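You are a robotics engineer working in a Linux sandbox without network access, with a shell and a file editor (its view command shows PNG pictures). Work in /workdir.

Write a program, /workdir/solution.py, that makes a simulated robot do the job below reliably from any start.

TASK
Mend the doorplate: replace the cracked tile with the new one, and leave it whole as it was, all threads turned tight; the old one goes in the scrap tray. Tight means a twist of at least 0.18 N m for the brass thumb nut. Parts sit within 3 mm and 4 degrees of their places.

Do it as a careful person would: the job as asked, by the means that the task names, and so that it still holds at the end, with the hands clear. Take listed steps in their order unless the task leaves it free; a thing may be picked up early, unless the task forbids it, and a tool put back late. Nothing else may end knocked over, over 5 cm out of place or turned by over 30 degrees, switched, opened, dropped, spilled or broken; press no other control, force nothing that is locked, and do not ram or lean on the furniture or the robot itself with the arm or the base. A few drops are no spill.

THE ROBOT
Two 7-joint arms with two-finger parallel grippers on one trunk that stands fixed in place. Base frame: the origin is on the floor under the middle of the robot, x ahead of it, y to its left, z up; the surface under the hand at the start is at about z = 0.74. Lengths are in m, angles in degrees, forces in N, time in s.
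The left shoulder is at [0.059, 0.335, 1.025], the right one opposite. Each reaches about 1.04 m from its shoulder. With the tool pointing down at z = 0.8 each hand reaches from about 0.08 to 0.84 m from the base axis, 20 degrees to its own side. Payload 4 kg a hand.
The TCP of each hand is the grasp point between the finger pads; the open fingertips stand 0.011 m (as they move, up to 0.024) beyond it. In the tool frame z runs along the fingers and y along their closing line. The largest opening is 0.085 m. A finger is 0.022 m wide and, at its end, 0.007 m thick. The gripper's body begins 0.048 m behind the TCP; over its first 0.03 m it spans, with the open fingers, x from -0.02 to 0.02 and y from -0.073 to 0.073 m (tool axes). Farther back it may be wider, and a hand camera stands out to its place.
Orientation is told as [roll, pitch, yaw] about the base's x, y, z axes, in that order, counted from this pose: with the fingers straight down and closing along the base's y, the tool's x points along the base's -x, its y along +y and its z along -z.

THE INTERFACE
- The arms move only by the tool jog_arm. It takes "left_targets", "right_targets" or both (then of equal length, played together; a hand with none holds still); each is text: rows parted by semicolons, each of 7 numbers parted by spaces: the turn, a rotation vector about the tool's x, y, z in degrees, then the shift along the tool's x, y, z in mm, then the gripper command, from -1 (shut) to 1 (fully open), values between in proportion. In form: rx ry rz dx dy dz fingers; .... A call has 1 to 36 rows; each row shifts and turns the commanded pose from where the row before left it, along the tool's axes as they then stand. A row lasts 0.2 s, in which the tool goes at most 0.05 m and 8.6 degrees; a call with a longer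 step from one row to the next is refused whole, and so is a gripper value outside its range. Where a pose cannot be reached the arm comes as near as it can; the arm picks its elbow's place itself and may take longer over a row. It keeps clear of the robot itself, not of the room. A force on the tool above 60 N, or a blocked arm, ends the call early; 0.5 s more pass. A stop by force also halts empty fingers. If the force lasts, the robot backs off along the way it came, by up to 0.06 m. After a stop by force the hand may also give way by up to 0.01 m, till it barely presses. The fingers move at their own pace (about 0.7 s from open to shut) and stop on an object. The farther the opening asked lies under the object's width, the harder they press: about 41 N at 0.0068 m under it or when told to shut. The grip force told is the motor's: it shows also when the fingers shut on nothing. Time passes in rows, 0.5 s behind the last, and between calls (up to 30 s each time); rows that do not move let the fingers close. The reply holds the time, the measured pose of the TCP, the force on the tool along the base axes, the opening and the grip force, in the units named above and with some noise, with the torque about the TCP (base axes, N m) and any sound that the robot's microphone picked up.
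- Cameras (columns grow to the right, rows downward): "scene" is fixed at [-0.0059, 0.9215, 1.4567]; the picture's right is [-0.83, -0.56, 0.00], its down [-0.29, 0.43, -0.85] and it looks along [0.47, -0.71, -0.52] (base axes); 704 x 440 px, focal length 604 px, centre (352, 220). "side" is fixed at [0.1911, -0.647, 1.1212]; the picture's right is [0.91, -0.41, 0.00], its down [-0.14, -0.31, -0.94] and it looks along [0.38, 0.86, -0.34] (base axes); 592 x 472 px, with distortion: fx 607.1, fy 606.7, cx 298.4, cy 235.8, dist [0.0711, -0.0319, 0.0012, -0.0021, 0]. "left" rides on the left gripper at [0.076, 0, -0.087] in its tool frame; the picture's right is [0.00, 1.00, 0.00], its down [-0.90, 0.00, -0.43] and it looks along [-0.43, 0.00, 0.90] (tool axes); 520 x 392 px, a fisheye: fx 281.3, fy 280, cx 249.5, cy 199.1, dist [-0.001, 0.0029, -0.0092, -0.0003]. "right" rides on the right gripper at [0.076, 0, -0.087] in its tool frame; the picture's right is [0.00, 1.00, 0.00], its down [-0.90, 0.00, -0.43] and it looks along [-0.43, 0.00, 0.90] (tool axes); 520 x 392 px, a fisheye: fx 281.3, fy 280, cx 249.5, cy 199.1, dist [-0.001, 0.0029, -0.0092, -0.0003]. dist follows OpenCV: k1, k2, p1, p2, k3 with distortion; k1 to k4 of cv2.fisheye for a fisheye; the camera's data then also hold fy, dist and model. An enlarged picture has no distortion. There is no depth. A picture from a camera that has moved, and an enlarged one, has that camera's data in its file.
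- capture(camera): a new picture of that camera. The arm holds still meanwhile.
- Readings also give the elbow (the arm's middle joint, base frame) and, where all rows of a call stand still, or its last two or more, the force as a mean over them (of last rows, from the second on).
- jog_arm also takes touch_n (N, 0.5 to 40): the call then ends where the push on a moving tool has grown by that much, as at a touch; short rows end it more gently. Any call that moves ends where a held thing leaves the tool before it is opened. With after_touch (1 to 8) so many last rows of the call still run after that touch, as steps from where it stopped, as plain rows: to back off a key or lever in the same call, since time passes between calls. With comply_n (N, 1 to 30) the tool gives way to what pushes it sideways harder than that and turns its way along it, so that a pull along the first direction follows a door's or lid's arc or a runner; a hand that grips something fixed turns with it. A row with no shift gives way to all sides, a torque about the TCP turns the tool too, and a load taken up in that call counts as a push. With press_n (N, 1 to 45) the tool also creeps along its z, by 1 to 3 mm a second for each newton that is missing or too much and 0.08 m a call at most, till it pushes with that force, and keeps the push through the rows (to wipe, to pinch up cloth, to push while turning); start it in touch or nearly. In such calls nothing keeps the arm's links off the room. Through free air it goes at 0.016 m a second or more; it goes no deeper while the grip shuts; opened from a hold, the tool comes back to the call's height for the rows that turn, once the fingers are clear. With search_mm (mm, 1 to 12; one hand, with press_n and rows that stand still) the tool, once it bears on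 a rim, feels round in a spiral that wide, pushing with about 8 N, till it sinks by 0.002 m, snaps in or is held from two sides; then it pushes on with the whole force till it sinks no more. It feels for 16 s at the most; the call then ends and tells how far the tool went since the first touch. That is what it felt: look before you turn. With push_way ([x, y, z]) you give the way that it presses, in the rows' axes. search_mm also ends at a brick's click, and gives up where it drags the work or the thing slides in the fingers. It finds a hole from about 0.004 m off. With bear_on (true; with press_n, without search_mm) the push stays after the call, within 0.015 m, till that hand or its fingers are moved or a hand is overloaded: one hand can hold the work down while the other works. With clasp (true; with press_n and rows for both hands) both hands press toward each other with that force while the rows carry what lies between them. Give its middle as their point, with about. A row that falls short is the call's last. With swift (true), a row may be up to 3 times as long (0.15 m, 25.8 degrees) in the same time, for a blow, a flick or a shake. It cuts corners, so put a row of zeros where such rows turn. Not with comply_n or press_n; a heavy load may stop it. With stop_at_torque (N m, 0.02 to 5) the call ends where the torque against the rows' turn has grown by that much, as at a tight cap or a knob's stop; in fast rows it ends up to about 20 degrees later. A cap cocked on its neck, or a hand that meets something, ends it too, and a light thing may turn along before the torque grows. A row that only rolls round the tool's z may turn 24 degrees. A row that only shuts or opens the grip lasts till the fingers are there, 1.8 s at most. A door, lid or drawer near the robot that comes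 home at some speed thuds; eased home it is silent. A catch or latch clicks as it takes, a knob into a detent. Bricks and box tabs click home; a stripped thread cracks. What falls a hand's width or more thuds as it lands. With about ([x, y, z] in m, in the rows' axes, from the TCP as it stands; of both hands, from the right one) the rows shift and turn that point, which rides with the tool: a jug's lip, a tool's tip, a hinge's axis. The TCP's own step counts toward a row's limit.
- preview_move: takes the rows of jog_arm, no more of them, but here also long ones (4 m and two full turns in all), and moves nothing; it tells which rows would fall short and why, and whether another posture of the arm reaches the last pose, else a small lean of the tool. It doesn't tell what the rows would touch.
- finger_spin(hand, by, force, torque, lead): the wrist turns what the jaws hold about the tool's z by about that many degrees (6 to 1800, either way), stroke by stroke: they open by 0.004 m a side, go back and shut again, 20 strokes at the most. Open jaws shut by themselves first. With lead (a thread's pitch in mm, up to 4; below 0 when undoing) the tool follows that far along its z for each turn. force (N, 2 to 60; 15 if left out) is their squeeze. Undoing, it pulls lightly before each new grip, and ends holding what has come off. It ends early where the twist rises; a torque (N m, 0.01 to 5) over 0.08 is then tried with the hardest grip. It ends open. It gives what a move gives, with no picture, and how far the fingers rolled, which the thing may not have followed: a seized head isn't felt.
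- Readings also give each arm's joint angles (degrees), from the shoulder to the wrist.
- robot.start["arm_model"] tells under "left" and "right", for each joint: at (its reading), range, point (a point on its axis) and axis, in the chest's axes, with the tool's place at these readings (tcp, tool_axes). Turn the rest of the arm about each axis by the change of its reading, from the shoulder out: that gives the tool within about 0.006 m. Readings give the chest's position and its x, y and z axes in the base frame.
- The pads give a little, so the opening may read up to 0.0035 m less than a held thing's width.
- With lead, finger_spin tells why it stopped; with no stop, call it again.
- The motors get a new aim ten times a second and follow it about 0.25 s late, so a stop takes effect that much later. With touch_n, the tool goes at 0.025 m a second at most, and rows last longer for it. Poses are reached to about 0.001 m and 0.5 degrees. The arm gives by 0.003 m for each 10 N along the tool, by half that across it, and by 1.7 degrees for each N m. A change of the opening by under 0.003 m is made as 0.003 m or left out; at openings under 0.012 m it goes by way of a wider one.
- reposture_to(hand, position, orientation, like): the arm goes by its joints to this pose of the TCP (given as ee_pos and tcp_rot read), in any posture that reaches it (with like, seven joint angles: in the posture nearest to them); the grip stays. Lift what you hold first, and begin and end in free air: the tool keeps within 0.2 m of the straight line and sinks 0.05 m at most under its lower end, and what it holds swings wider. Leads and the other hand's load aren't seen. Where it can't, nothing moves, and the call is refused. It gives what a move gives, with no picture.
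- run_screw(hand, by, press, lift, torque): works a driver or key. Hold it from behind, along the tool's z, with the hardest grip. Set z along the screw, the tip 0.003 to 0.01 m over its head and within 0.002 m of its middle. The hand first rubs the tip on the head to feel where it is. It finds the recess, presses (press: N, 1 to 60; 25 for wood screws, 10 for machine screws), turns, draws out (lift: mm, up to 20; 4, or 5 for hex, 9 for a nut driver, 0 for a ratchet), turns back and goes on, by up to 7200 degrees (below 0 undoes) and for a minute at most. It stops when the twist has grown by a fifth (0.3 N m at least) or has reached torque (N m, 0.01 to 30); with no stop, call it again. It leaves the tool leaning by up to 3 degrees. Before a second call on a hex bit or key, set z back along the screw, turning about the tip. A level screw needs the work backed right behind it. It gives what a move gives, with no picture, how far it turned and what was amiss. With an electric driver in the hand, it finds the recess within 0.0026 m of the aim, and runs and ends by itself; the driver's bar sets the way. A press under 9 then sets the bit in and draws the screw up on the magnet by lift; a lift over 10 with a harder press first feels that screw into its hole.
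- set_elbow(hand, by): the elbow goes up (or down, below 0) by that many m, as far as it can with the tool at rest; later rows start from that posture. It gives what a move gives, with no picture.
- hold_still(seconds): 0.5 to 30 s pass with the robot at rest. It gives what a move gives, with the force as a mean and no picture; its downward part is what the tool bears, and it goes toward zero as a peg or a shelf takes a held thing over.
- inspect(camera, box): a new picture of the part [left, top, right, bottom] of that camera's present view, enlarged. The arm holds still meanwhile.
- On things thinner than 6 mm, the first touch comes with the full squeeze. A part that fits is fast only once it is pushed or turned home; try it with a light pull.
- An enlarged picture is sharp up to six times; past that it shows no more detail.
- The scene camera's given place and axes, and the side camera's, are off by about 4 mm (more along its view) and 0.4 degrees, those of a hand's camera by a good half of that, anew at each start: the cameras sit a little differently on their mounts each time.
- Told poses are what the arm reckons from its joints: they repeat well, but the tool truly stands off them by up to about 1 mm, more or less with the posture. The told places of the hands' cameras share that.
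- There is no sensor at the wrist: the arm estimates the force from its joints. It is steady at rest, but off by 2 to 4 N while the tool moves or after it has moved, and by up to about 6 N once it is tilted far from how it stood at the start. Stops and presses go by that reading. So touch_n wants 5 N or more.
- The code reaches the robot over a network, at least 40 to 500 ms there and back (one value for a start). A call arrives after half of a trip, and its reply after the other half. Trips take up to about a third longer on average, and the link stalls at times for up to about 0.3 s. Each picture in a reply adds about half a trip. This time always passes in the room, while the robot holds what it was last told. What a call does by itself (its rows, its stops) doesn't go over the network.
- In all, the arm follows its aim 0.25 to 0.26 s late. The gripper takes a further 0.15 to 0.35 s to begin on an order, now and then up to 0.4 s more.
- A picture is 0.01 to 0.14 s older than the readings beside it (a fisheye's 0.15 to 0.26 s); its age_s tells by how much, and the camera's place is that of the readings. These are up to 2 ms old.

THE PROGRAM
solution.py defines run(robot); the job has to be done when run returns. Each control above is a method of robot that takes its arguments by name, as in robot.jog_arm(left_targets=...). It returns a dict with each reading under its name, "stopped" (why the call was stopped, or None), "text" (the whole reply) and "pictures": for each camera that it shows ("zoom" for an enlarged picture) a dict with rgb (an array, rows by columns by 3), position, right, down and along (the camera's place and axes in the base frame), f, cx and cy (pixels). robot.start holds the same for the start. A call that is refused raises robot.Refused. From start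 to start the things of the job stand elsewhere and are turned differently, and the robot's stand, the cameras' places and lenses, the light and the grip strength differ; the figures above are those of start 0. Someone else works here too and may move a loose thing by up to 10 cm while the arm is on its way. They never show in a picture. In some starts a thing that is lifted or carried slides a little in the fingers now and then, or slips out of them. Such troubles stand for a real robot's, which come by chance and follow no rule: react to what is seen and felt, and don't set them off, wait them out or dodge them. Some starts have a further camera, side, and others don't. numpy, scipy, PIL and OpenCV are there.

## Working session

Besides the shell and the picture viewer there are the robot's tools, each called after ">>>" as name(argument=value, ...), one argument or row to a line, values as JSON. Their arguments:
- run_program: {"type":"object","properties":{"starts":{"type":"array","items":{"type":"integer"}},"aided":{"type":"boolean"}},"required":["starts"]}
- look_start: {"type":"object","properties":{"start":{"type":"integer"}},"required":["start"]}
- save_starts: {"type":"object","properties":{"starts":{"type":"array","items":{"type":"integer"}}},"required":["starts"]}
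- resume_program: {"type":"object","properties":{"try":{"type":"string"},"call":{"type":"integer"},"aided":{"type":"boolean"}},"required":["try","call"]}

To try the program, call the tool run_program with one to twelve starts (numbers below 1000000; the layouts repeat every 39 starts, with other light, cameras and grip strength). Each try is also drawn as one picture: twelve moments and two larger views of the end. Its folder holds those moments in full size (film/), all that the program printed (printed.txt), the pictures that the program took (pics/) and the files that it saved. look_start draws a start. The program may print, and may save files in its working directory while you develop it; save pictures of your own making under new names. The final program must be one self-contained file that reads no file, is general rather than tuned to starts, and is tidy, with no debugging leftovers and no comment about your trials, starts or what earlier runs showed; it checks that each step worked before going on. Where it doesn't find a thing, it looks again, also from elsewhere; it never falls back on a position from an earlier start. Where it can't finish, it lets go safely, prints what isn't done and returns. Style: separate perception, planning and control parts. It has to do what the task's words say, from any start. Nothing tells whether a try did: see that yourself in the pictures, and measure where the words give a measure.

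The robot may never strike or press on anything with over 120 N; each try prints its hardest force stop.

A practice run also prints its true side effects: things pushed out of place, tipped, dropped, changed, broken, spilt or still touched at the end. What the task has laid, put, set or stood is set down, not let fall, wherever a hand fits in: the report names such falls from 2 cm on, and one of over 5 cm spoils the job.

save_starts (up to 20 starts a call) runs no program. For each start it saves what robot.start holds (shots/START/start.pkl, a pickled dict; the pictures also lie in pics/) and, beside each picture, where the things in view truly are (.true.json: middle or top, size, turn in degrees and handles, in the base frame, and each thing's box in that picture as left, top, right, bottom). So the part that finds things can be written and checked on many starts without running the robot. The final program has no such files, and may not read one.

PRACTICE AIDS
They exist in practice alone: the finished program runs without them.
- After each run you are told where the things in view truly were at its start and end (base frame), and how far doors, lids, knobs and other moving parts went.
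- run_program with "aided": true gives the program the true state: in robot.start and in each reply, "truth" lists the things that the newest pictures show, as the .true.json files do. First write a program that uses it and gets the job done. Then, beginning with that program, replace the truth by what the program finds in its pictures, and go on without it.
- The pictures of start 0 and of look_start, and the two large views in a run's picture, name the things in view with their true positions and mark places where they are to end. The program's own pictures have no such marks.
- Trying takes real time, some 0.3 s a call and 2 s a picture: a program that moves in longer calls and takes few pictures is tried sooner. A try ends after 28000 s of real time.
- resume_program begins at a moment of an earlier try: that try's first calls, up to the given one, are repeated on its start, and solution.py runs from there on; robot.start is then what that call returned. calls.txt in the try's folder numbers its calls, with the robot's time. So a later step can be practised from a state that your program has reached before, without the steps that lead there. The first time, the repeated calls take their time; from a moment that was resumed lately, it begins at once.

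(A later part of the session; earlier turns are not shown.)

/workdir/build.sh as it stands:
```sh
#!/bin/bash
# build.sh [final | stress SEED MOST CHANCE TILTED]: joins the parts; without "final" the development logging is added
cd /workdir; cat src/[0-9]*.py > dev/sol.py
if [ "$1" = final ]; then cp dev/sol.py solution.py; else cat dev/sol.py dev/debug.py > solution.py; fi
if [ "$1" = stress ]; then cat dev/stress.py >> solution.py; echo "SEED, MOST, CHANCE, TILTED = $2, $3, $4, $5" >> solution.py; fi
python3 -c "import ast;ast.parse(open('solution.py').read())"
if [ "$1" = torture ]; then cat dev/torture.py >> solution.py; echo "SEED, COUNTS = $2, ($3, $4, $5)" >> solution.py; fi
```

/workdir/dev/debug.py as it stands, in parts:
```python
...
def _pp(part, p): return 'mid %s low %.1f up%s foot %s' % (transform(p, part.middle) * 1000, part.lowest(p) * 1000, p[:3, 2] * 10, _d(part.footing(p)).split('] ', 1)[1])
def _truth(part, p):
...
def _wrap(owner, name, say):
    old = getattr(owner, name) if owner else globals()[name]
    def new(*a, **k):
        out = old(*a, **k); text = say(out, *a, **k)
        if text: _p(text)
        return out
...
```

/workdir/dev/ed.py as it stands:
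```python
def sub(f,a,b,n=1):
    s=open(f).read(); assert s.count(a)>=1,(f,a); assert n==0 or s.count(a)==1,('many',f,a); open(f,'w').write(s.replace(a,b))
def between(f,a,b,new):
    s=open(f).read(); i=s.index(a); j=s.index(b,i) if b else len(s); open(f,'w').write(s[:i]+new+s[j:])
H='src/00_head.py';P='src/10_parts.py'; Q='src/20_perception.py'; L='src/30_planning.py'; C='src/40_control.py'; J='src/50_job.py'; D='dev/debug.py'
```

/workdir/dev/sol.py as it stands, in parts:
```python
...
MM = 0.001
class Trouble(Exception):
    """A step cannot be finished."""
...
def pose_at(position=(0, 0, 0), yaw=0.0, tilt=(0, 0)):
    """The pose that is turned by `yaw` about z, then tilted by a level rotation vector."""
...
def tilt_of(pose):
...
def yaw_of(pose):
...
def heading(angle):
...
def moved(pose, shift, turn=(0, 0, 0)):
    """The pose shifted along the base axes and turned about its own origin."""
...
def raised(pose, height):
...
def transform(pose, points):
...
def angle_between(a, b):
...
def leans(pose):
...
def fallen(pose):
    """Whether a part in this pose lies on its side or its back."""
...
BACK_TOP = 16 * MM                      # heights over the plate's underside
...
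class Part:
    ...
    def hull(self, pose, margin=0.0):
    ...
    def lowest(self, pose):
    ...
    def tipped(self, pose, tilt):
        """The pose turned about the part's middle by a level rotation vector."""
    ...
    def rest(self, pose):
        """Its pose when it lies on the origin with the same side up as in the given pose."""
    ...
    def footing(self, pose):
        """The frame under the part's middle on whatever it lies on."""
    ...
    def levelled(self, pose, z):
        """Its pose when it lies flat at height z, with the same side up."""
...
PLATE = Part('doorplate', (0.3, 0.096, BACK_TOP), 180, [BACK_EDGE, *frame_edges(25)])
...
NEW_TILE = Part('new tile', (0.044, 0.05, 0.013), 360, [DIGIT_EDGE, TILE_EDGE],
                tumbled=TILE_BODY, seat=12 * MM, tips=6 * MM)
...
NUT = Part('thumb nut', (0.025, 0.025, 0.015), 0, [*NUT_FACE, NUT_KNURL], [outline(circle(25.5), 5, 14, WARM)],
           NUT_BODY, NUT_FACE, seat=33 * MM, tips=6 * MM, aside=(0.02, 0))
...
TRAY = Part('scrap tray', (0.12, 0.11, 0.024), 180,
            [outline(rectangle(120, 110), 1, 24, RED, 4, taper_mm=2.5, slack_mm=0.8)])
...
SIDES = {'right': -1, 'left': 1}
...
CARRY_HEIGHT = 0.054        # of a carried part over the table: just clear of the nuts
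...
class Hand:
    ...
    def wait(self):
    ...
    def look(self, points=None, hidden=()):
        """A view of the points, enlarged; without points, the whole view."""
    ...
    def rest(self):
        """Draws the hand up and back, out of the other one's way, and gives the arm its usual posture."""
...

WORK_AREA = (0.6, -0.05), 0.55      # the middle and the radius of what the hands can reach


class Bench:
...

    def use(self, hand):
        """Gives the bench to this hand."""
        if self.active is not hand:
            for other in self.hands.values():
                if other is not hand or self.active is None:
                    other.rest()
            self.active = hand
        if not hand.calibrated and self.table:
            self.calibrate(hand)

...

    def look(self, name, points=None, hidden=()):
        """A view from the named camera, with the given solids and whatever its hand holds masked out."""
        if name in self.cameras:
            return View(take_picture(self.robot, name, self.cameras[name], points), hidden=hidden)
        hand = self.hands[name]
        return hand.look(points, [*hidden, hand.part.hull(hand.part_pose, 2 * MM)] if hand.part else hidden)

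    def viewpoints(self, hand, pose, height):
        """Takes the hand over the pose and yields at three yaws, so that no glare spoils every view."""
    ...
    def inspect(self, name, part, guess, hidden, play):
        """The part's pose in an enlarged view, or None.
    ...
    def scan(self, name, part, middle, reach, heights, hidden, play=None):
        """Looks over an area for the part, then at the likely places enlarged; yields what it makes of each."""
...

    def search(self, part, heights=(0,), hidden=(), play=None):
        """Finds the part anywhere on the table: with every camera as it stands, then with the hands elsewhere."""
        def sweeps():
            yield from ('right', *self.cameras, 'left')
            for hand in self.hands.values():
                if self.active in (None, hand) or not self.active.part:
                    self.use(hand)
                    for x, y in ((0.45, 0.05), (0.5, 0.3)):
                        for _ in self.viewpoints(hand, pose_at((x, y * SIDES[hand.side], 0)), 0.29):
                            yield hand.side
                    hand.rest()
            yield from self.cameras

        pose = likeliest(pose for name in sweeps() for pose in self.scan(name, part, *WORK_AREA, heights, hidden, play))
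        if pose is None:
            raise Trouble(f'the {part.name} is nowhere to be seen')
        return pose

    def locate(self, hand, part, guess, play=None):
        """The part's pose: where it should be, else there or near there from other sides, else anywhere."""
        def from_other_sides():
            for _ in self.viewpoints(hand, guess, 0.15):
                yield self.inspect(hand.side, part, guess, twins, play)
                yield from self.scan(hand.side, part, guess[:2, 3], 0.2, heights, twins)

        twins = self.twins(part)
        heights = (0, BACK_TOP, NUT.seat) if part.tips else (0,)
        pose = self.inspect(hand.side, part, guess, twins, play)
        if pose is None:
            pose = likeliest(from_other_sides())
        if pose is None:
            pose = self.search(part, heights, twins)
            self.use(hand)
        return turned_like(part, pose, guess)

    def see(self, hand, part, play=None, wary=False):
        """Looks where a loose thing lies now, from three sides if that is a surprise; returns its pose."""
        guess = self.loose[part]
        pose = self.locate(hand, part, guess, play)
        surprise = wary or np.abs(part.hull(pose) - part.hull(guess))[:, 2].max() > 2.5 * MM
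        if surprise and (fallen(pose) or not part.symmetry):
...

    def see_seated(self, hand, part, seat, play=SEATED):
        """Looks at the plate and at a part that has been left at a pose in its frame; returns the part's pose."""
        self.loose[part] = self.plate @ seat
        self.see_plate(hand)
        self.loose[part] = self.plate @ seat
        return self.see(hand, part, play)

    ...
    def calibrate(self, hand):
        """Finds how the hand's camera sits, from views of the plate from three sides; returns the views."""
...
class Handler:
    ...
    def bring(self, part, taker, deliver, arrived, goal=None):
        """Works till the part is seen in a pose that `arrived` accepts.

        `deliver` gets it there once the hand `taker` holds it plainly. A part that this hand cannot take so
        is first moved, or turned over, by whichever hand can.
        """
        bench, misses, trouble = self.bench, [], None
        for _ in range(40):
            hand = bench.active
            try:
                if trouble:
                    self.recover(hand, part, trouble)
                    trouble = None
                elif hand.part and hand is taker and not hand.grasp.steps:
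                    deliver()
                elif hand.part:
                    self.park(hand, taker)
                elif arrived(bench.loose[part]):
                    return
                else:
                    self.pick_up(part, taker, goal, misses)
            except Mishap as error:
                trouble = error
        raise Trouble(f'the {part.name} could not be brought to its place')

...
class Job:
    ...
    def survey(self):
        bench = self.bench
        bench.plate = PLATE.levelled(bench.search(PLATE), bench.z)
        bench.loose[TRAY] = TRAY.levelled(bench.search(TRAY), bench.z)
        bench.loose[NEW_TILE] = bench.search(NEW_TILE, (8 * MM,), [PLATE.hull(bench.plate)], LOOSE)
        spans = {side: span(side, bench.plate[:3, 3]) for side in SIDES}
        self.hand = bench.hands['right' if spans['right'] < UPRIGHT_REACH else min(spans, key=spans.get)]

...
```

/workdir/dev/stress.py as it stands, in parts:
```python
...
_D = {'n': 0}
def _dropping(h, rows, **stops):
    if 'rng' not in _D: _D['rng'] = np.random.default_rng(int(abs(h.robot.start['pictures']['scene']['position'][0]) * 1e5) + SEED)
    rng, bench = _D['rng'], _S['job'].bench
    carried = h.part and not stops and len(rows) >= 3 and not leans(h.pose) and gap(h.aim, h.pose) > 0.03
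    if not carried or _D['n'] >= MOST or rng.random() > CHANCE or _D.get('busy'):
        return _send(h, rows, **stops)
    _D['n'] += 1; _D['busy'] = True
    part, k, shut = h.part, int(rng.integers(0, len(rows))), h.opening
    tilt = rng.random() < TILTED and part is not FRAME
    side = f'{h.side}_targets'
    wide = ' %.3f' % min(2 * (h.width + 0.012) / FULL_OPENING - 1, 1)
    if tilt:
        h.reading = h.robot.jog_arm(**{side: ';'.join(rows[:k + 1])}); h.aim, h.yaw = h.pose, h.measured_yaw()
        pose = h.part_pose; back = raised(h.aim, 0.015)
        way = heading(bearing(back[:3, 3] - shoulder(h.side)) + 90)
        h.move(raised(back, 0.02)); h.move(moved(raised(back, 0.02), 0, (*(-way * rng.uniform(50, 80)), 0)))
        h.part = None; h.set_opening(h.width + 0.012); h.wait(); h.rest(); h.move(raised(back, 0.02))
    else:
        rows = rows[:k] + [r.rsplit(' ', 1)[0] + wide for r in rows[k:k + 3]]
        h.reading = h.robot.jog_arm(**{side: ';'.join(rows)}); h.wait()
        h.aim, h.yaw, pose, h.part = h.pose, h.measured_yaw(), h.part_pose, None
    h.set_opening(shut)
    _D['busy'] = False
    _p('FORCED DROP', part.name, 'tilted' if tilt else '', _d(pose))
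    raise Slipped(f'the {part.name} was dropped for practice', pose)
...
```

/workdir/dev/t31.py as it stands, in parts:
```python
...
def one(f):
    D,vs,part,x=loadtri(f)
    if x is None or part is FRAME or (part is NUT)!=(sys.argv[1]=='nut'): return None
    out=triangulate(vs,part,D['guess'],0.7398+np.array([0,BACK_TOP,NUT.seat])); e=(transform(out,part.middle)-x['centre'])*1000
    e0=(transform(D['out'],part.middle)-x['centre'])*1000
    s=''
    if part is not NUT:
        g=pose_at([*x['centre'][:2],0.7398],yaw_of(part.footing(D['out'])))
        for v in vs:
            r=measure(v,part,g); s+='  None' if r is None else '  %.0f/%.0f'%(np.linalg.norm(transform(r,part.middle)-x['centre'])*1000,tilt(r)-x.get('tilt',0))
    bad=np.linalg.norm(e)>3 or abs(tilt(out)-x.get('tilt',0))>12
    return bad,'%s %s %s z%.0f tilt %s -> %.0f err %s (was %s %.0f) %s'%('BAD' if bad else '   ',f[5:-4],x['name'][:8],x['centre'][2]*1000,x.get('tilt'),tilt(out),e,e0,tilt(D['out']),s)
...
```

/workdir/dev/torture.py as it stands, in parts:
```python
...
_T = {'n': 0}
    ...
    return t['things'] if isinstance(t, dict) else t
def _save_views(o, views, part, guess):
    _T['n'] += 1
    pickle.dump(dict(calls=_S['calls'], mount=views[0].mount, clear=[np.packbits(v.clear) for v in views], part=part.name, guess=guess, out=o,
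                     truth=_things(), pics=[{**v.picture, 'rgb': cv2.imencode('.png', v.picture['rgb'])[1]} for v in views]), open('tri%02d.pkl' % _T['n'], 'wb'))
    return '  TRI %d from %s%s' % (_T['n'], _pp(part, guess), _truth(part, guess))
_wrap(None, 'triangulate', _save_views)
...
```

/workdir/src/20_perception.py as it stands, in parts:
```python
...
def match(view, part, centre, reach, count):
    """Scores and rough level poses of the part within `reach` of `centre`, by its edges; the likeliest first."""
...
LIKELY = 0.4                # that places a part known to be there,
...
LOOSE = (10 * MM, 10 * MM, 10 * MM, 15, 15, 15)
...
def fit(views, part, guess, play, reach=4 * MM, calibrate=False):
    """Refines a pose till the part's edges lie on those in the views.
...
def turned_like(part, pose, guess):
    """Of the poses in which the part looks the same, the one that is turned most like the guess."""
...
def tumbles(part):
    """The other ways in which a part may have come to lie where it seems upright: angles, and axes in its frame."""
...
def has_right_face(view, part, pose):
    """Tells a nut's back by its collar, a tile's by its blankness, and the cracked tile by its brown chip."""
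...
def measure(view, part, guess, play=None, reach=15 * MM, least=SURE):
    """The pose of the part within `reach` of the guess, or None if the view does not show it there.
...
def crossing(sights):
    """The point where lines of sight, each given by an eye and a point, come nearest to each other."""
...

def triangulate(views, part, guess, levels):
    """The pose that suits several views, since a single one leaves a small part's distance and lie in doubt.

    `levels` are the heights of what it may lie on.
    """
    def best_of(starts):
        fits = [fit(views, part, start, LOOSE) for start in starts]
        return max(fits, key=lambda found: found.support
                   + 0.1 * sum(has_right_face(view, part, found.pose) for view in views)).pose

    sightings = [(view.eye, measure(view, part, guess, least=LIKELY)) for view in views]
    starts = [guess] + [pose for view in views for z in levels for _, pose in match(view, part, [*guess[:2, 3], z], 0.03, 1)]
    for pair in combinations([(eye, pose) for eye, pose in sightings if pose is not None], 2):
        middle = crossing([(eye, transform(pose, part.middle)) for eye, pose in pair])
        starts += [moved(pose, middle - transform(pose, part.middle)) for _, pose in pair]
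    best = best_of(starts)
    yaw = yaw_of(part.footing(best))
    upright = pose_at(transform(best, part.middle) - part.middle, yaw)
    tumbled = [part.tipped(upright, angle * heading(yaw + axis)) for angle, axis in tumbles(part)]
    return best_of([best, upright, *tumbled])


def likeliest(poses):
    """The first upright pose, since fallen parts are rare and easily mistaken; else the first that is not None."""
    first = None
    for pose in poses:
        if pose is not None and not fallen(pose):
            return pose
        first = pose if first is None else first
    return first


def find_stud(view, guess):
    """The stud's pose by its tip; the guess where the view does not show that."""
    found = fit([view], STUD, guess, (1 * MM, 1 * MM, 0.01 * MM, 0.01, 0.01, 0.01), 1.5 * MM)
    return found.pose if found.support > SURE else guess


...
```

View /workdir/pics/m1.png

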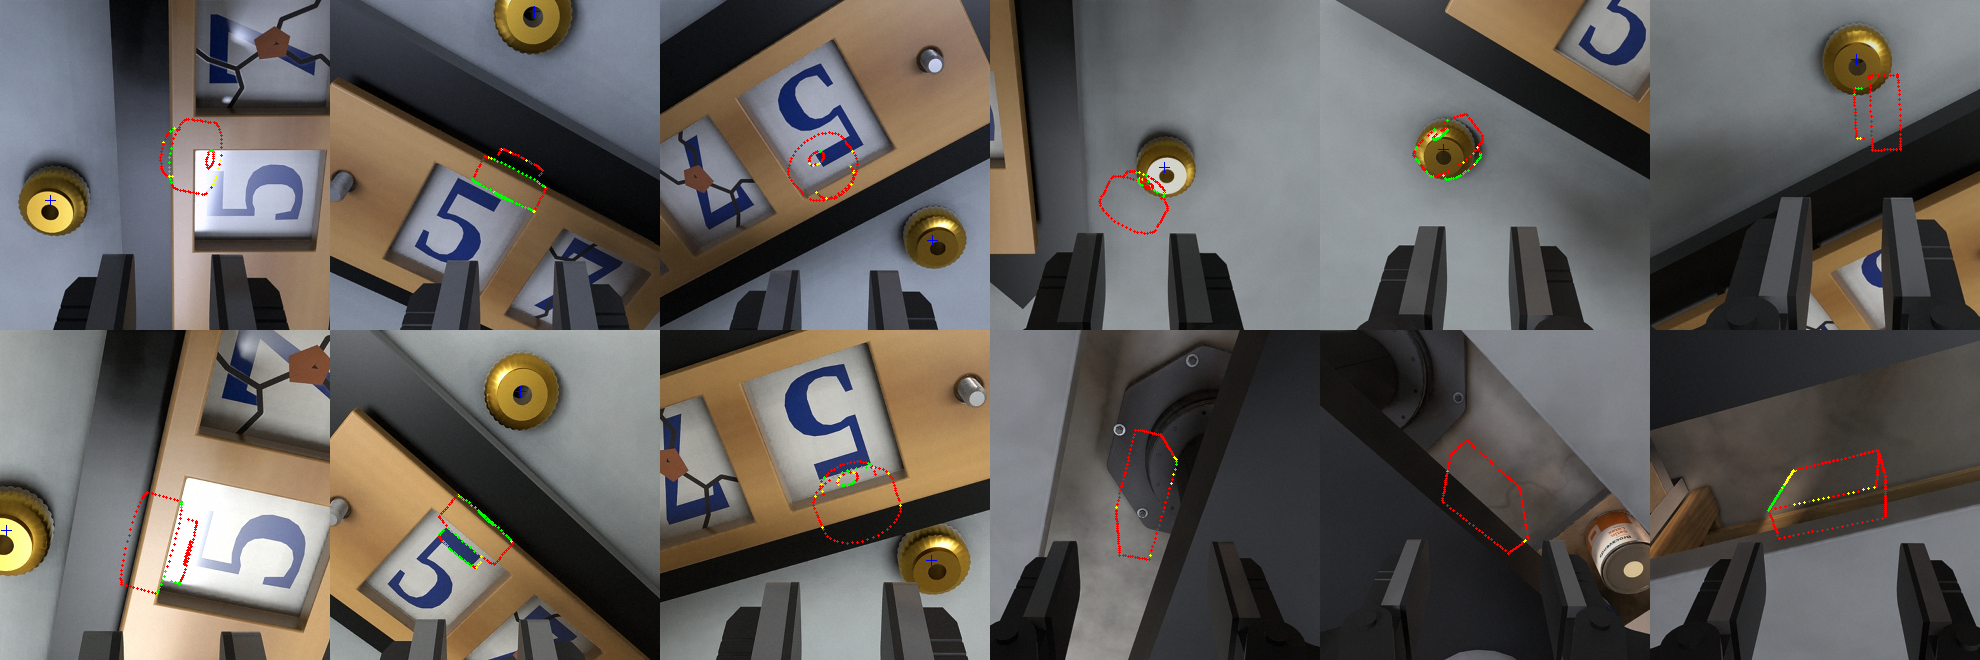

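```bash
cd /workdir; python3 - <<'EOF'
import sys; sys.path.insert(0,'dev')
from ed import *
between(Q,"def triangulate(","def find_stud(",'''def triangulate(views, part, guess, levels):
    """The fit that suits several views, since a single one leaves a small part's distance and lie in doubt.

    `levels` are the heights of the things that it may lie on.
    """
    def best_of(starts):
        fits = [fit(views, part, start, LOOSE) for start in starts]
        return max(fits, key=lambda found: found.support
                   + 0.1 * sum(has_right_face(view, part, found.pose) for view in views))

    starts = [guess]
    for view, z in product(views, levels):
        starts += [pose for _, pose in match(view, part, [*guess[:2, 3], z], 0.03, 1)]
    sightings = [(view.eye, measure(view, part, guess, least=LIKELY)) for view in views]
    for pair in combinations([(eye, pose) for eye, pose in sightings if pose is not None], 2):
        middle = crossing([(eye, transform(pose, part.middle)) for eye, pose in pair])
        starts += [moved(pose, middle - transform(pose, part.middle)) for _, pose in pair]
    best = best_of(starts).pose
    yaw = yaw_of(part.footing(best))
    upright = pose_at(transform(best, part.middle) - part.middle, yaw)
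    tumbled = [part.tipped(upright, angle * heading(yaw + axis)) for angle, axis in tumbles(part)]
    return best_of([best, upright, *tumbled])


def upright_first(poses):
    """Yields the poses that are not None; fallen ones last, since they are rare and easily mistaken."""
    later = []
    for pose in poses:
        if pose is not None and fallen(pose):
            later.append(pose)
        elif pose is not None:
            yield pose
    yield from later


''')
sub(J,"WORK_AREA = (0.6, -0.05), 0.55      # the middle and the radius of what the hands can reach\n",
"WORK_AREA = (0.6, -0.05), 0.55                  # the middle and the radius of what the hands can reach\nLEDGES = np.array([0, BACK_TOP, NUT.seat])      # how high over the table a dropped part may lie\n")
between(J,"    def use(self, hand):","    def look(self, name","""    def make_room(self, hand):
        if self.active is not hand:
            for other in self.hands.values():
                if other is not hand or self.active is None:
                    other.rest()
            self.active = hand

    def use(self, hand):
        \"\"\"Gives the bench to this hand.\"\"\"
        self.make_room(hand)
        if not hand.calibrated and self.table:
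            self.calibrate(hand)

    def travel(self, hand, goal):
        self.make_room(hand)
        height = self.z + 0.085
        if hand.part:
            height = self.z + CARRY_HEIGHT + hand.pose[2, 3] - hand.part.lowest(hand.part_pose)
        elif leans(hand.aim) and angle_between(hand.aim, goal) > 20:
            hand.rest()
        hand.travel(goal, height)

""")
between(J,"    def search(self, part","    def see_seated(",'''    def search(self, part, heights=(0,), hidden=(), play=None):
        """Yields where on the whole table the part seems to be: to each camera as it stands, then from elsewhere."""
        def sweeps():
            yield from ('right', *self.cameras, 'left')
            for hand in self.hands.values():
                if self.active in (None, hand) or not self.active.part:
                    self.use(hand)
                    for x, y in ((0.45, 0.05), (0.5, 0.3)):
                        for _ in self.viewpoints(hand, pose_at((x, y * SIDES[hand.side], 0)), 0.29):
                            yield hand.side
                    hand.rest()
            yield from self.cameras

        yield from upright_first(pose for name in sweeps()
                                 for pose in self.scan(name, part, *WORK_AREA, heights, hidden, play))
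        raise Trouble(f'the {part.name} is nowhere to be seen')

    def sightings(self, hand, part, guess, play=None):
        """Yields where the part seems to be: at the guess, there or near there from other sides, or anywhere."""
        def from_other_sides():
            for _ in self.viewpoints(hand, guess, 0.15):
                yield self.inspect(hand.side, part, guess, twins, play)
                yield from self.scan(hand.side, part, guess[:2, 3], 0.2, heights, twins)

        twins, heights = self.twins(part), LEDGES if part.tips else (0,)
        for looks in ([self.inspect(hand.side, part, guess, twins, play)], from_other_sides()):
            for pose in upright_first(looks):
                yield turned_like(part, pose, guess)
        for pose in self.search(part, heights, twins):
            self.use(hand)
            yield turned_like(part, pose, guess)

    def see(self, hand, part, play=None, wary=False):
        """Looks where a loose thing lies now and returns its pose; a surprise must hold good from three sides."""
        guess = self.loose[part]
        for pose in self.sightings(hand, part, guess, play):
            surprise = wary or np.abs(part.hull(pose) - part.hull(guess))[:, 2].max() > 2.5 * MM
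            if not surprise or (part.symmetry and not fallen(pose)):
                break
            views = [self.look(hand.side, part.hull(pose, 0.025), self.twins(part))
                     for _ in self.viewpoints(hand, pose, 0.12)]
            found = triangulate(views, part, pose, self.z + LEDGES)
            if found.support > LIKELY:
                pose = turned_like(part, found.pose, guess)
                break
        if np.linalg.norm(tilt_of(part.footing(pose))) < 3:
            pose = part.levelled(pose, part.footing(pose)[2, 3])
        self.loose[part] = raised(pose, max(self.z - part.lowest(pose), 0))
        return self.loose[part]

    def see_plate(self, hand):
        self.plate = PLATE.levelled(next(self.sightings(hand, self.plate_shape, self.plate)), self.z)

''')
sub(J,"PLATE.levelled(bench.search(PLATE), bench.z)","PLATE.levelled(next(bench.search(PLATE)), bench.z)")
sub(J,"TRAY.levelled(bench.search(TRAY), bench.z)","TRAY.levelled(next(bench.search(TRAY)), bench.z)")
sub(J,"bench.search(NEW_TILE, (8 * MM,), [PLATE.hull(bench.plate)], LOOSE)","next(bench.search(NEW_TILE, (8 * MM,), [PLATE.hull(bench.plate)], LOOSE))")
sub('dev/t31.py',"0.7398+np.array([0,BACK_TOP,NUT.seat]))","0.7398+LEDGES).pose")
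sub('dev/torture.py',"def _save_views(o, views, part, guess):","def _save_views(o, views, part, guess, levels):")
sub('dev/torture.py',"out=o,","out=o.pose,")
sub('dev/torture.py',"return '  TRI %d from %s%s' % (_T['n'], _pp(part, guess), _truth(part, guess))","return '  TRI %d %.2f from %s%s' % (_T['n'], o.support, _pp(part, guess), _truth(part, guess))")
s=open('dev/stress.py').read()
s=s.replace("""h.reading = h.robot.jog_arm(**{side: ';'.join(rows[:k + 1])}); h.aim""","""h.reading = h.robot.jog_arm(**{side: _text(rows[max(k - 35, 0):k + 1])}); h.aim""")
s=s.replace("""rows = rows[:k] + [r.rsplit(' ', 1)[0] + wide for r in rows[k:k + 3]]
        h.reading = h.robot.jog_arm(**{side: ';'.join(rows)}); h.wait()""","""rows = rows[:k] + [r[:6] + [wide] for r in rows[k:k + 3]]
        h.reading = h.robot.jog_arm(**{side: _text(rows)}); h.wait()""")
s=s.replace("wide = ' %.3f' % min(","wide = min(").replace("int(rng.integers(0, len(rows)))","int(rng.integers(0, min(len(rows), 32)))")
s=s.replace("def _dropping(","def _text(rows): return ';'.join(' '.join('%.3f' % x for x in r) for r in rows)\ndef _dropping(")
s+="_wrap(None, 'triangulate', lambda o, views, part, guess, *a: '  TRI %.2f from %s' % (o.support, _pp(part, guess)))\n"
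open('dev/stress.py','w').write(s)
EOF
./build.sh; awk 'length>120' src/*.py; grep -n "likeliest\|locate" src/*.py dev/debug.py dev/torture.py
```

```text
src/20_perception.py:119:    """Scores and rough level poses of the part within `reach` of `centre`, by its edges; the likeliest first."""
```

```bash
cd /workdir; grep -c BLOCKED runs/02*/log.txt | grep -v ":0"; grep -h BLOCKED runs/02[0-6]*/log.txt runs/027_start{0,11,13,16,17,18,21,24,3,6,8}/log.txt | cut -c1-250 | head -30
```

```text
runs/020_start19/log.txt:1
runs/020_start38/log.txt:1
runs/020_start63/log.txt:1
runs/024_start6/log.txt:3
runs/024_start7/log.txt:1
runs/026_start0/log.txt:9
runs/026_start11/log.txt:9
runs/026_start16/log.txt:6
runs/026_start18/log.txt:1
runs/026_start23/log.txt:1
runs/026_start6/log.txt:23
runs/026_start8/log.txt:7
runs/027_start0/log.txt:1
runs/027_start13/log.txt:1
runs/027_start38/log.txt:38
 893.4 c391 BLOCKED the right hand was stopped: stopped in row 2 (right hand): the held thing left the tool; the commanded pose is now the measured one ('j[  33   61   13   52  -12   68 -173]', '[640.6 -20.5 797.4] y29.2 t[-0.  0.]', 'aim', '[640.6 -
 948.0 c471 BLOCKED the right hand was stopped: stopped in row 2 (right hand): the held thing left the tool; the commanded pose is now the measured one ('j[  37   51   26   80  -24   55 -145]', '[ 579.4 -110.   797.5] y40.3 t[-0.1  0.2]', 'aim', '[ 5
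 597.0 c296 BLOCKED the right hand was stopped: stopped in row 1 (right hand): the held thing left the tool; the commanded pose is now the measured one ('j[  4  64   9  39  -8  77 -38]', '[ 745.4 -307.8  828. ] y141.1 t[-0.3 -0.1]', 'aim', '[ 745.5 -
1092.5 c568 BLOCKED the right hand cannot reach its goal ('j[ 55  66 -11  36  10  79 -34]', '[421.8 258.6 829.7] y-151.9 t[ 0.  -0.1]', 'aim', '[420.4 265.6 824.2] y-144.3 t[-0.  -0.1]')
1109.2 c574 BLOCKED the right hand cannot reach its goal ('j[ 51  67 -30  38  28  80  55]', '[417.7 254.9 826.4] y-56.8 t[-0.2 -0.1]', 'aim', '[420.5 265.6 824.6] y-54.3 t[0. 0.]')
1140.7 c588 BLOCKED the right hand cannot reach its goal ('j[ 51  70 -29  35  28  80  58]', '[423.2 262.1 810. ] y-54.6 t[0.2 0.1]', 'aim', '[423.8 262.3 822.6] y-54.2 t[0. 0.]')
 523.4 c259 BLOCKED the right hand was stopped: stopped in row 1 (right hand): the force on the tool passed its limit at 60 N (the readings are from after the stop); the commanded pose is now the measured one ('j[ 58  43  30 120  41 -11  -6]', '[512.
 712.2 c375 BLOCKED the right hand cannot reach its goal ('j[ 63  58  -7  69  41  77 -14]', '[432.2  85.6 821.2] y-108.6 t[-28.  -25.6]', 'aim', '[426.3  88.1 821.7] y-66.5 t[-32.1 -14. ]')
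 773.4 c405 BLOCKED the right hand was stopped: stopped in row 1 (right hand): the arm was blocked (upper arm on something outside); the commanded pose is now the measured one ('j[-37  45 -25 102  -6  60 -39]', '[ 406.7 -345.7  823.4] y121.8 t[28.7 1
1427.9 c774 BLOCKED the right hand cannot reach its goal ('j[66 56 -9 72 48 71 -5]', '[422.5 132.6 823.2] y-89.8 t[-19.7 -32.3]', 'aim', '[421.8 133.3 821.8] y-49.0 t[-26.5 -22.9]')
1492.4 c806 BLOCKED the right hand was stopped: stopped in row 1 (right hand): the arm was blocked (upper arm on something outside); the commanded pose is now the measured one ('j[-37  45 -26 102  -6  61 -39]', '[ 407.8 -345.   826.8] y122.1 t[28.7 1
1687.3 c918 BLOCKED the right hand cannot reach its goal ('j[  86   55   -4   83   54   73 -137]', '[309.7 145.8 838. ] y162.6 t[-16.3 -47.9]', 'aim', '[311.2 188.2 824.7] y161.1 t[-17.8 -52. ]')
1849.9 c992 BLOCKED the right hand cannot reach its goal ('j[  91   59   20   69   26   66 -125]', '[340.9 188.6 833.1] y146.7 t[-17.1 -38.2]', 'aim', '[324.3 195.1 824.7] y156.2 t[-22.2 -50.3]')
1963.6 c1046 BLOCKED the right hand cannot reach its goal ('j[  92   61   24   67   24   67 -122]', '[350.5 189.2 831.7] y147.2 t[-18.3 -39.6]', 'aim', '[336.6 194.6 824.7] y155.4 t[-22.9 -50.1]')
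2059.4 c1089 BLOCKED the right hand cannot reach its goal ('j[  92   62   24   65   25   68 -122]', '[360.3 191.8 830.7] y148.1 t[-19.4 -41.5]', 'aim', '[350.2 195.8 824.7] y154.8 t[-23.4 -49.8]')
2157.2 c1136 BLOCKED the right hand cannot reach its goal ('j[  91   64   24   63   27   70 -121]', '[369.3 193.4 828.7] y149.8 t[-20.7 -43.9]', 'aim', '[361.8 197.4 824.7] y154.7 t[-23.5 -49.7]')
 844.7 c486 BLOCKED the right hand cannot reach its goal ('j[ 44  70 -58  59  69  96  29]', '[409.5 140.8 824.2] y-57.8 t[-19.3 -15. ]', 'aim', '[409.  141.6 821.6] y-55.9 t[-29.  -19.6]')
 851.0 c489 BLOCKED the right hand was stopped: stopped in row 13 (right hand): the arm was blocked; the commanded pose is now the measured one ('j[ -66   54 -105  127   47   74   13]', '[ 313.9 -325.6  916.7] y-106.7 t[8.3 2.5]', 'aim', '[ 313.9 -32
 854.9 c492 BLOCKED the right hand was stopped: stopped in row 2 (right hand): the arm was blocked (upper arm on something outside); the commanded pose is now the measured one ('j[ -65   54 -113  124   45   82    8]', '[ 312.3 -328.   950. ] y-107.1 
 936.9 c540 BLOCKED the left hand cannot reach its goal ('j[ 55  56 -19  59  17  68 -32]', '[ 343.1 -231.9  834.8] y138.5 t[ 0.2 -0.1]', 'aim', '[ 345.7 -268.   825. ] y135.8 t[-0. -0.]')
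 949.6 c546 BLOCKED the left hand cannot reach its goal ('j[ 52  56 -26  60  23  66   8]', '[ 343.9 -233.9  837.4] y95.6 t[-1.7  0.1]', 'aim', '[ 345.7 -268.1  825. ] y90.8 t[0. 0.]')
 952.2 c548 BLOCKED the left hand was stopped: stopped in row 2 (left hand): the arm was blocked (hand on the other arm); the commanded pose is now the measured one ('j[ 53  56 -26  54  21  77  10]', '[ 340.2 -221.   864. ] y95.9 t[2.9 2. ]', 'aim', 
 964.4 c554 BLOCKED the left hand cannot reach its goal ('j[ 58  56 -13  58  12  68 -71]', '[ 344.3 -236.   832.9] y-178.9 t[-0.   0.2]', 'aim', '[ 345.6 -268.1  825. ] y-179.2 t[-0.  0.]')
 979.2 c560 BLOCKED the left hand cannot reach its goal ('j[ 50  58 -32  58  29  70  48]', '[ 343.9 -236.4  836.4] y53.2 t[-0.8  0.3]', 'aim', '[ 345.7 -268.   825. ] y45.8 t[ 0. -0.]')
 981.8 c562 BLOCKED the left hand was stopped: stopped in row 2 (left hand): the arm was blocked (hand on the other arm); the commanded pose is now the measured one ('j[ 51  58 -32  52  27  80  50]', '[ 341.3 -225.7  873.4] y53.5 t[2.9 1.9]', 'aim', 
 493.9 c272 BLOCKED the right hand was stopped: stopped in row 1 (right hand): the held thing left the tool; the commanded pose is now the measured one ('j[ 31  50 -25  76  22  59  70]', '[469.4  64.9 829.2] y-49.9 t[0. 0.]', 'aim', '[469.3  64.9 829
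 607.2 c347 BLOCKED the right hand cannot reach its goal ('j[-84 -96 -72  61 -54  99 -76]', '[397.4  80.6 839.7] y131.2 t[-40.  -29.9]', 'aim', '[407.2 119.6 824.8] y126.6 t[-44.1 -32.8]')
 702.9 c400 BLOCKED the right hand cannot reach its goal ('j[ 66  53   1  70  30  77 -45]', '[407.2  85.4 850.8] y-147.2 t[-26.5 -20.7]', 'aim', '[416.2 116.8 824.8] y127.7 t[-43.6 -33.6]')
 764.5 c430 BLOCKED the right hand cannot reach its goal ('j[ 43  71 -63  67  77 108 -80]', '[407.1  83.6 843.4] y-159.8 t[-29.1 -22. ]', 'aim', '[417.3 106.1 824.8] y126.9 t[-44. -33.]')
 827.5 c464 BLOCKED the right hand cannot reach its goal ('j[ 44  68 -50  62  70 101 -81]', '[440.3  77.2 836.5] y-168.3 t[-30.9 -21.6]', 'aim', '[430.6  95.7 824.8] y124.7 t[-45.2 -31.3]')
```

```bash
cd /workdir; python3 - <<'EOF'
import sys; sys.path.insert(0,'dev')
from ed import *
sub(J,"""        bench, misses, trouble = self.bench, [], None
        for _ in range(40):
            hand = bench.active
""","""        bench, misses, trouble, patience = self.bench, [], None, 40
        while patience > 0:
            patience -= 5 if isinstance(trouble, Blocked) else 1
            hand = bench.active
""")
EOF
./build.sh torture 5 3 3 4
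```

```text
(no output)
```

>>> run_program(
  starts=[38,17,0,8,18,21,1,19,22,5,9,30],
  aided=true,
)

```text
start 38: the program crashed; ended at 2 s after 2 calls; force stops 0; side effects: none; picture: runs/030_start38/film.png
truly, at the start (base frame, m): doorplate back middle [0.527, -0.037, 0.762], turned -53.0 degrees; new tile middle [0.574, -0.295, 0.753], turned 177.0 degrees; number five tile middle [0.498, 0.002, 0.758], turned -53.0 degrees; number three tile middle [0.556, -0.077, 0.758], turned -53.0 degrees; tile frame middle [0.527, -0.037, 0.769], turned -53.0 degrees; brass thumb nut middle [0.473, 0.036, 0.78], turned -53.0 degrees; brass thumb nut middle [0.581, -0.11, 0.78], turned -53.0 degrees; cracked tile middle [0.527, -0.037, 0.758], turned -53.0 degrees; scrap tray top [0.656, 0.258, 0.744], turned -101.0 degrees; tile board middle [0.673, -0.347, 0.748], turned -90.0 degrees; scrap tray middle [0.656, 0.258, 0.752], turned -101.0 degrees; doorplate leaflet middle [0.885, 0.06, 0.873], turned -82.0 degrees
truly, at the end (base frame, m): doorplate back middle [0.527, -0.037, 0.762], turned -53.0 degrees; new tile middle [0.574, -0.295, 0.753], turned 177.0 degrees; number five tile middle [0.498, 0.002, 0.758], turned -53.0 degrees; number three tile middle [0.556, -0.077, 0.758], turned -53.0 degrees; tile frame middle [0.527, -0.037, 0.769], turned -53.0 degrees; brass thumb nut middle [0.473, 0.036, 0.78], turned -53.0 degrees; brass thumb nut middle [0.581, -0.11, 0.78], turned -53.0 degrees; cracked tile middle [0.527, -0.037, 0.758], turned -53.0 degrees; scrap tray top [0.656, 0.258, 0.744], turned -101.0 degrees; tile board middle [0.673, -0.347, 0.748], turned -90.0 degrees; scrap tray middle [0.656, 0.258, 0.752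], turned -101.0 degrees; doorplate leaflet middle [0.885, 0.06, 0.873], turned -82.0 degrees
Traceback (most recent call last):
  File "solution.py", line 1980, in run
    t = _time.time(); _run(_Robot(robot)); _p('end'); print('sim %.0f s, real %.0f s, tucks %d' % (_S['t'], _time.time() - t, _S.get('tucks', 0)))
                      ~~~~^^^^^^^^^^^^^^^
  File "solution.py", line 1898, in run
    job.perform(steps[0][1])
    ~~~~~~~~~~~^^^^^^^^^^^^^
  File "solution.py", line 1643, in perform
    step()
    ~~~~^^
  File "solution.py", line 2027, in f
    try: step()
         ~~~~^^
  File "solution.py", line 1652, in survey
    bench.plate = PLATE.levelled(next(bench.search(PLATE)), bench.z)
                                 ~~~~^^^^^^^^^^^^^^^^^^^^^
  File "solution.py", line 1385, in search
    yield from upright_first(pose for name in sweeps()
  File "solution.py", line 691, in upright_first
    for pose in poses:
                ^^^^^
  File "solution.py", line 1386, in <genexpr>
    for pose in self.scan(name, part, *WORK_AREA, heights, hidden, play))
                ~~~~~~~~~^^^^^^^^^^^^^^^^^^^^^^^^^^^^^^^^^^^^^^^^^^^^^^^
  File "solution.py", line 1369, in scan
    for _, guess in sorted((hit for hit in found if hit[0] > 0.28), key=promise, reverse=True)[:4]:
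                    ~~~~~~^^^^^^^^^^^^^^^^^^^^^^^^^^^^^^^^^^^^^^^^^^^^^^^^^^^^^^^^^^^^^^^^^^^^
  File "solution.py", line 1364, in promise
    known = any(gap(hit[1], at) < 0.012 for other, at in self.others(part).items() if other.size == part.size)
                                                         ~~~~~~~~~~~^^^^^^
  File "solution.py", line 1296, in others
    things = {PLATE: self.plate, **{other: self.plate @ seat for other, seat in self.fitted.items()}, **self.loose}
                                           ~~~~~~~~~~~^~~~~~
ValueError: matmul: Input operand 0 does not have enough dimensions (has 0, gufunc core with signature (n?,k),(k,m?)->(n?,m?) requires 1)

start 17: the program crashed; ended at 1 s after 2 calls; force stops 0; side effects: none; picture: runs/030_start17/film.png
truly, at the start (base frame, m): doorplate back middle [0.542, 0.039, 0.762], turned -134.0 degrees; new tile middle [0.624, -0.214, 0.754], turned 76.0 degrees; number five tile middle [0.576, 0.075, 0.758], turned -134.0 degrees; number three tile middle [0.508, 0.004, 0.758], turned -134.0 degrees; tile frame middle [0.542, 0.039, 0.769], turned -134.0 degrees; brass thumb nut middle [0.605, 0.105, 0.78], turned -134.0 degrees; brass thumb nut middle [0.478, -0.026, 0.78], turned -134.0 degrees; cracked tile middle [0.542, 0.039, 0.758], turned -134.0 degrees; scrap tray top [0.667, 0.311, 0.744], turned -81.0 degrees; tile board middle [0.673, -0.297, 0.748], turned -90.0 degrees; scrap tray middle [0.667, 0.311, 0.752], turned -81.0 degrees; doorplate leaflet middle [0.857, 0.077, 0.873], turned -86.0 degrees
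truly, at the end (base frame, m): doorplate back middle [0.542, 0.039, 0.762], turned -134.0 degrees; new tile middle [0.624, -0.214, 0.754], turned 76.0 degrees; number five tile middle [0.576, 0.075, 0.758], turned -134.0 degrees; number three tile middle [0.508, 0.004, 0.758], turned -134.0 degrees; tile frame middle [0.542, 0.039, 0.769], turned -134.0 degrees; brass thumb nut middle [0.605, 0.105, 0.78], turned -134.0 degrees; brass thumb nut middle [0.478, -0.026, 0.78], turned -134.0 degrees; cracked tile middle [0.542, 0.039, 0.758], turned -134.0 degrees; scrap tray top [0.667, 0.311, 0.744], turned -81.0 degrees; tile board middle [0.673, -0.297, 0.748], turned -90.0 degrees; scrap tray middle [0.667, 0.311, 0.752], turned -81.0 degrees; doorplate leaflet middle [0.857, 0.077, 0.873], turned -86.0 degrees
Traceback (most recent call last):
  File "solution.py", line 1980, in run
    t = _time.time(); _run(_Robot(robot)); _p('end'); print('sim %.0f s, real %.0f s, tucks %d' % (_S['t'], _time.time() - t, _S.get('tucks', 0)))
                      ~~~~^^^^^^^^^^^^^^^
  File "solution.py", line 1898, in run
    job.perform(steps[0][1])
    ~~~~~~~~~~~^^^^^^^^^^^^^
  File "solution.py", line 1643, in perform
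    step()
    ~~~~^^
  File "solution.py", line 2027, in f
    try: step()
         ~~~~^^
  File "solution.py", line 1652, in survey
    bench.plate = PLATE.levelled(next(bench.search(PLATE)), bench.z)
                                 ~~~~^^^^^^^^^^^^^^^^^^^^^
  File "solution.py", line 1385, in search
    yield from upright_first(pose for name in sweeps()
  File "solution.py", line 691, in upright_first
    for pose in poses:
                ^^^^^
  File "solution.py", line 1386, in <genexpr>
    for pose in self.scan(name, part, *WORK_AREA, heights, hidden, play))
                ~~~~~~~~~^^^^^^^^^^^^^^^^^^^^^^^^^^^^^^^^^^^^^^^^^^^^^^^
  File "solution.py", line 1369, in scan
    for _, guess in sorted((hit for hit in found if hit[0] > 0.28), key=promise, reverse=True)[:4]:
                    ~~~~~~^^^^^^^^^^^^^^^^^^^^^^^^^^^^^^^^^^^^^^^^^^^^^^^^^^^^^^^^^^^^^^^^^^^^
  File "solution.py", line 1364, in promise
    known = any(gap(hit[1], at) < 0.012 for other, at in self.others(part).items() if other.size == part.size)
                                                         ~~~~~~~~~~~^^^^^^
  File "solution.py", line 1296, in others
    things = {PLATE: self.plate, **{other: self.plate @ seat for other, seat in self.fitted.items()}, **self.loose}
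                                           ~~~~~~~~~~~^~~~~~
ValueError: matmul: Input operand 0 does not have enough dimensions (has 0, gufunc core with signature (n?,k),(k,m?)->(n?,m?) requires 1)

start 0: the program crashed; ended at 2 s after 2 calls; force stops 0; side effects: none; picture: runs/030_start0/film.png
truly, at the start (base frame, m): doorplate back middle [0.53, 0.012, 0.762], turned -91.0 degrees; new tile middle [0.483, -0.213, 0.752], turned -20.0 degrees; number five tile middle [0.53, 0.061, 0.758], turned -91.0 degrees; number three tile middle [0.529, -0.037, 0.758], turned -91.0 degrees; tile frame middle [0.53, 0.012, 0.769], turned -91.0 degrees; brass thumb nut middle [0.531, 0.103, 0.78], turned -91.0 degrees; brass thumb nut middle [0.528, -0.079, 0.78], turned -91.0 degrees; cracked tile middle [0.53, 0.012, 0.758], turned -91.0 degrees; scrap tray top [0.561, 0.283, 0.744], turned -79.0 degrees; scrap tray middle [0.561, 0.283, 0.752], turned -79.0 degrees; tile board middle [0.584, -0.306, 0.748], turned -93.0 degrees; doorplate leaflet middle [0.794, 0.101, 0.873], turned -86.0 degrees
truly, at the end (base frame, m): doorplate back middle [0.53, 0.012, 0.762], turned -91.0 degrees; new tile middle [0.483, -0.213, 0.752], turned -20.0 degrees; number five tile middle [0.53, 0.061, 0.758], turned -91.0 degrees; number three tile middle [0.529, -0.037, 0.758], turned -91.0 degrees; tile frame middle [0.53, 0.012, 0.769], turned -91.0 degrees; brass thumb nut middle [0.531, 0.103, 0.78], turned -91.0 degrees; brass thumb nut middle [0.528, -0.079, 0.78], turned -91.0 degrees; cracked tile middle [0.53, 0.012, 0.758], turned -91.0 degrees; scrap tray top [0.561, 0.283, 0.744], turned -79.0 degrees; scrap tray middle [0.561, 0.283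, 0.752], turned -79.0 degrees; tile board middle [0.584, -0.306, 0.748], turned -93.0 degrees; doorplate leaflet middle [0.794, 0.101, 0.873], turned -86.0 degrees
Traceback (most recent call last):
  File "solution.py", line 1980, in run
    t = _time.time(); _run(_Robot(robot)); _p('end'); print('sim %.0f s, real %.0f s, tucks %d' % (_S['t'], _time.time() - t, _S.get('tucks', 0)))
                      ~~~~^^^^^^^^^^^^^^^
  File "solution.py", line 1898, in run
    job.perform(steps[0][1])
    ~~~~~~~~~~~^^^^^^^^^^^^^
  File "solution.py", line 1643, in perform
    step()
    ~~~~^^
  File "solution.py", line 2027, in f
    try: step()
         ~~~~^^
  File "solution.py", line 1652, in survey
    bench.plate = PLATE.levelled(next(bench.search(PLATE)), bench.z)
                                 ~~~~^^^^^^^^^^^^^^^^^^^^^
  File "solution.py", line 1385, in search
    yield from upright_first(pose for name in sweeps()
  File "solution.py", line 691, in upright_first
    for pose in poses:
                ^^^^^
  File "solution.py", line 1386, in <genexpr>
    for pose in self.scan(name, part, *WORK_AREA, heights, hidden, play))
                ~~~~~~~~~^^^^^^^^^^^^^^^^^^^^^^^^^^^^^^^^^^^^^^^^^^^^^^^
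  File "solution.py", line 1369, in scan
    for _, guess in sorted((hit for hit in found if hit[0] > 0.28), key=promise, reverse=True)[:4]:
                    ~~~~~~^^^^^^^^^^^^^^^^^^^^^^^^^^^^^^^^^^^^^^^^^^^^^^^^^^^^^^^^^^^^^^^^^^^^
  File "solution.py", line 1364, in promise
    known = any(gap(hit[1], at) < 0.012 for other, at in self.others(part).items() if other.size == part.size)
                                                         ~~~~~~~~~~~^^^^^^
  File "solution.py", line 1296, in others
    things = {PLATE: self.plate, **{other: self.plate @ seat for other, seat in self.fitted.items()}, **self.loose}
                                           ~~~~~~~~~~~^~~~~~
ValueError: matmul: Input operand 0 does not have enough dimensions (has 0, gufunc core with signature (n?,k),(k,m?)->(n?,m?) requires 1)

start 8: the program crashed; ended at 1 s after 2 calls; force stops 0; side effects: none; picture: runs/030_start8/film.png
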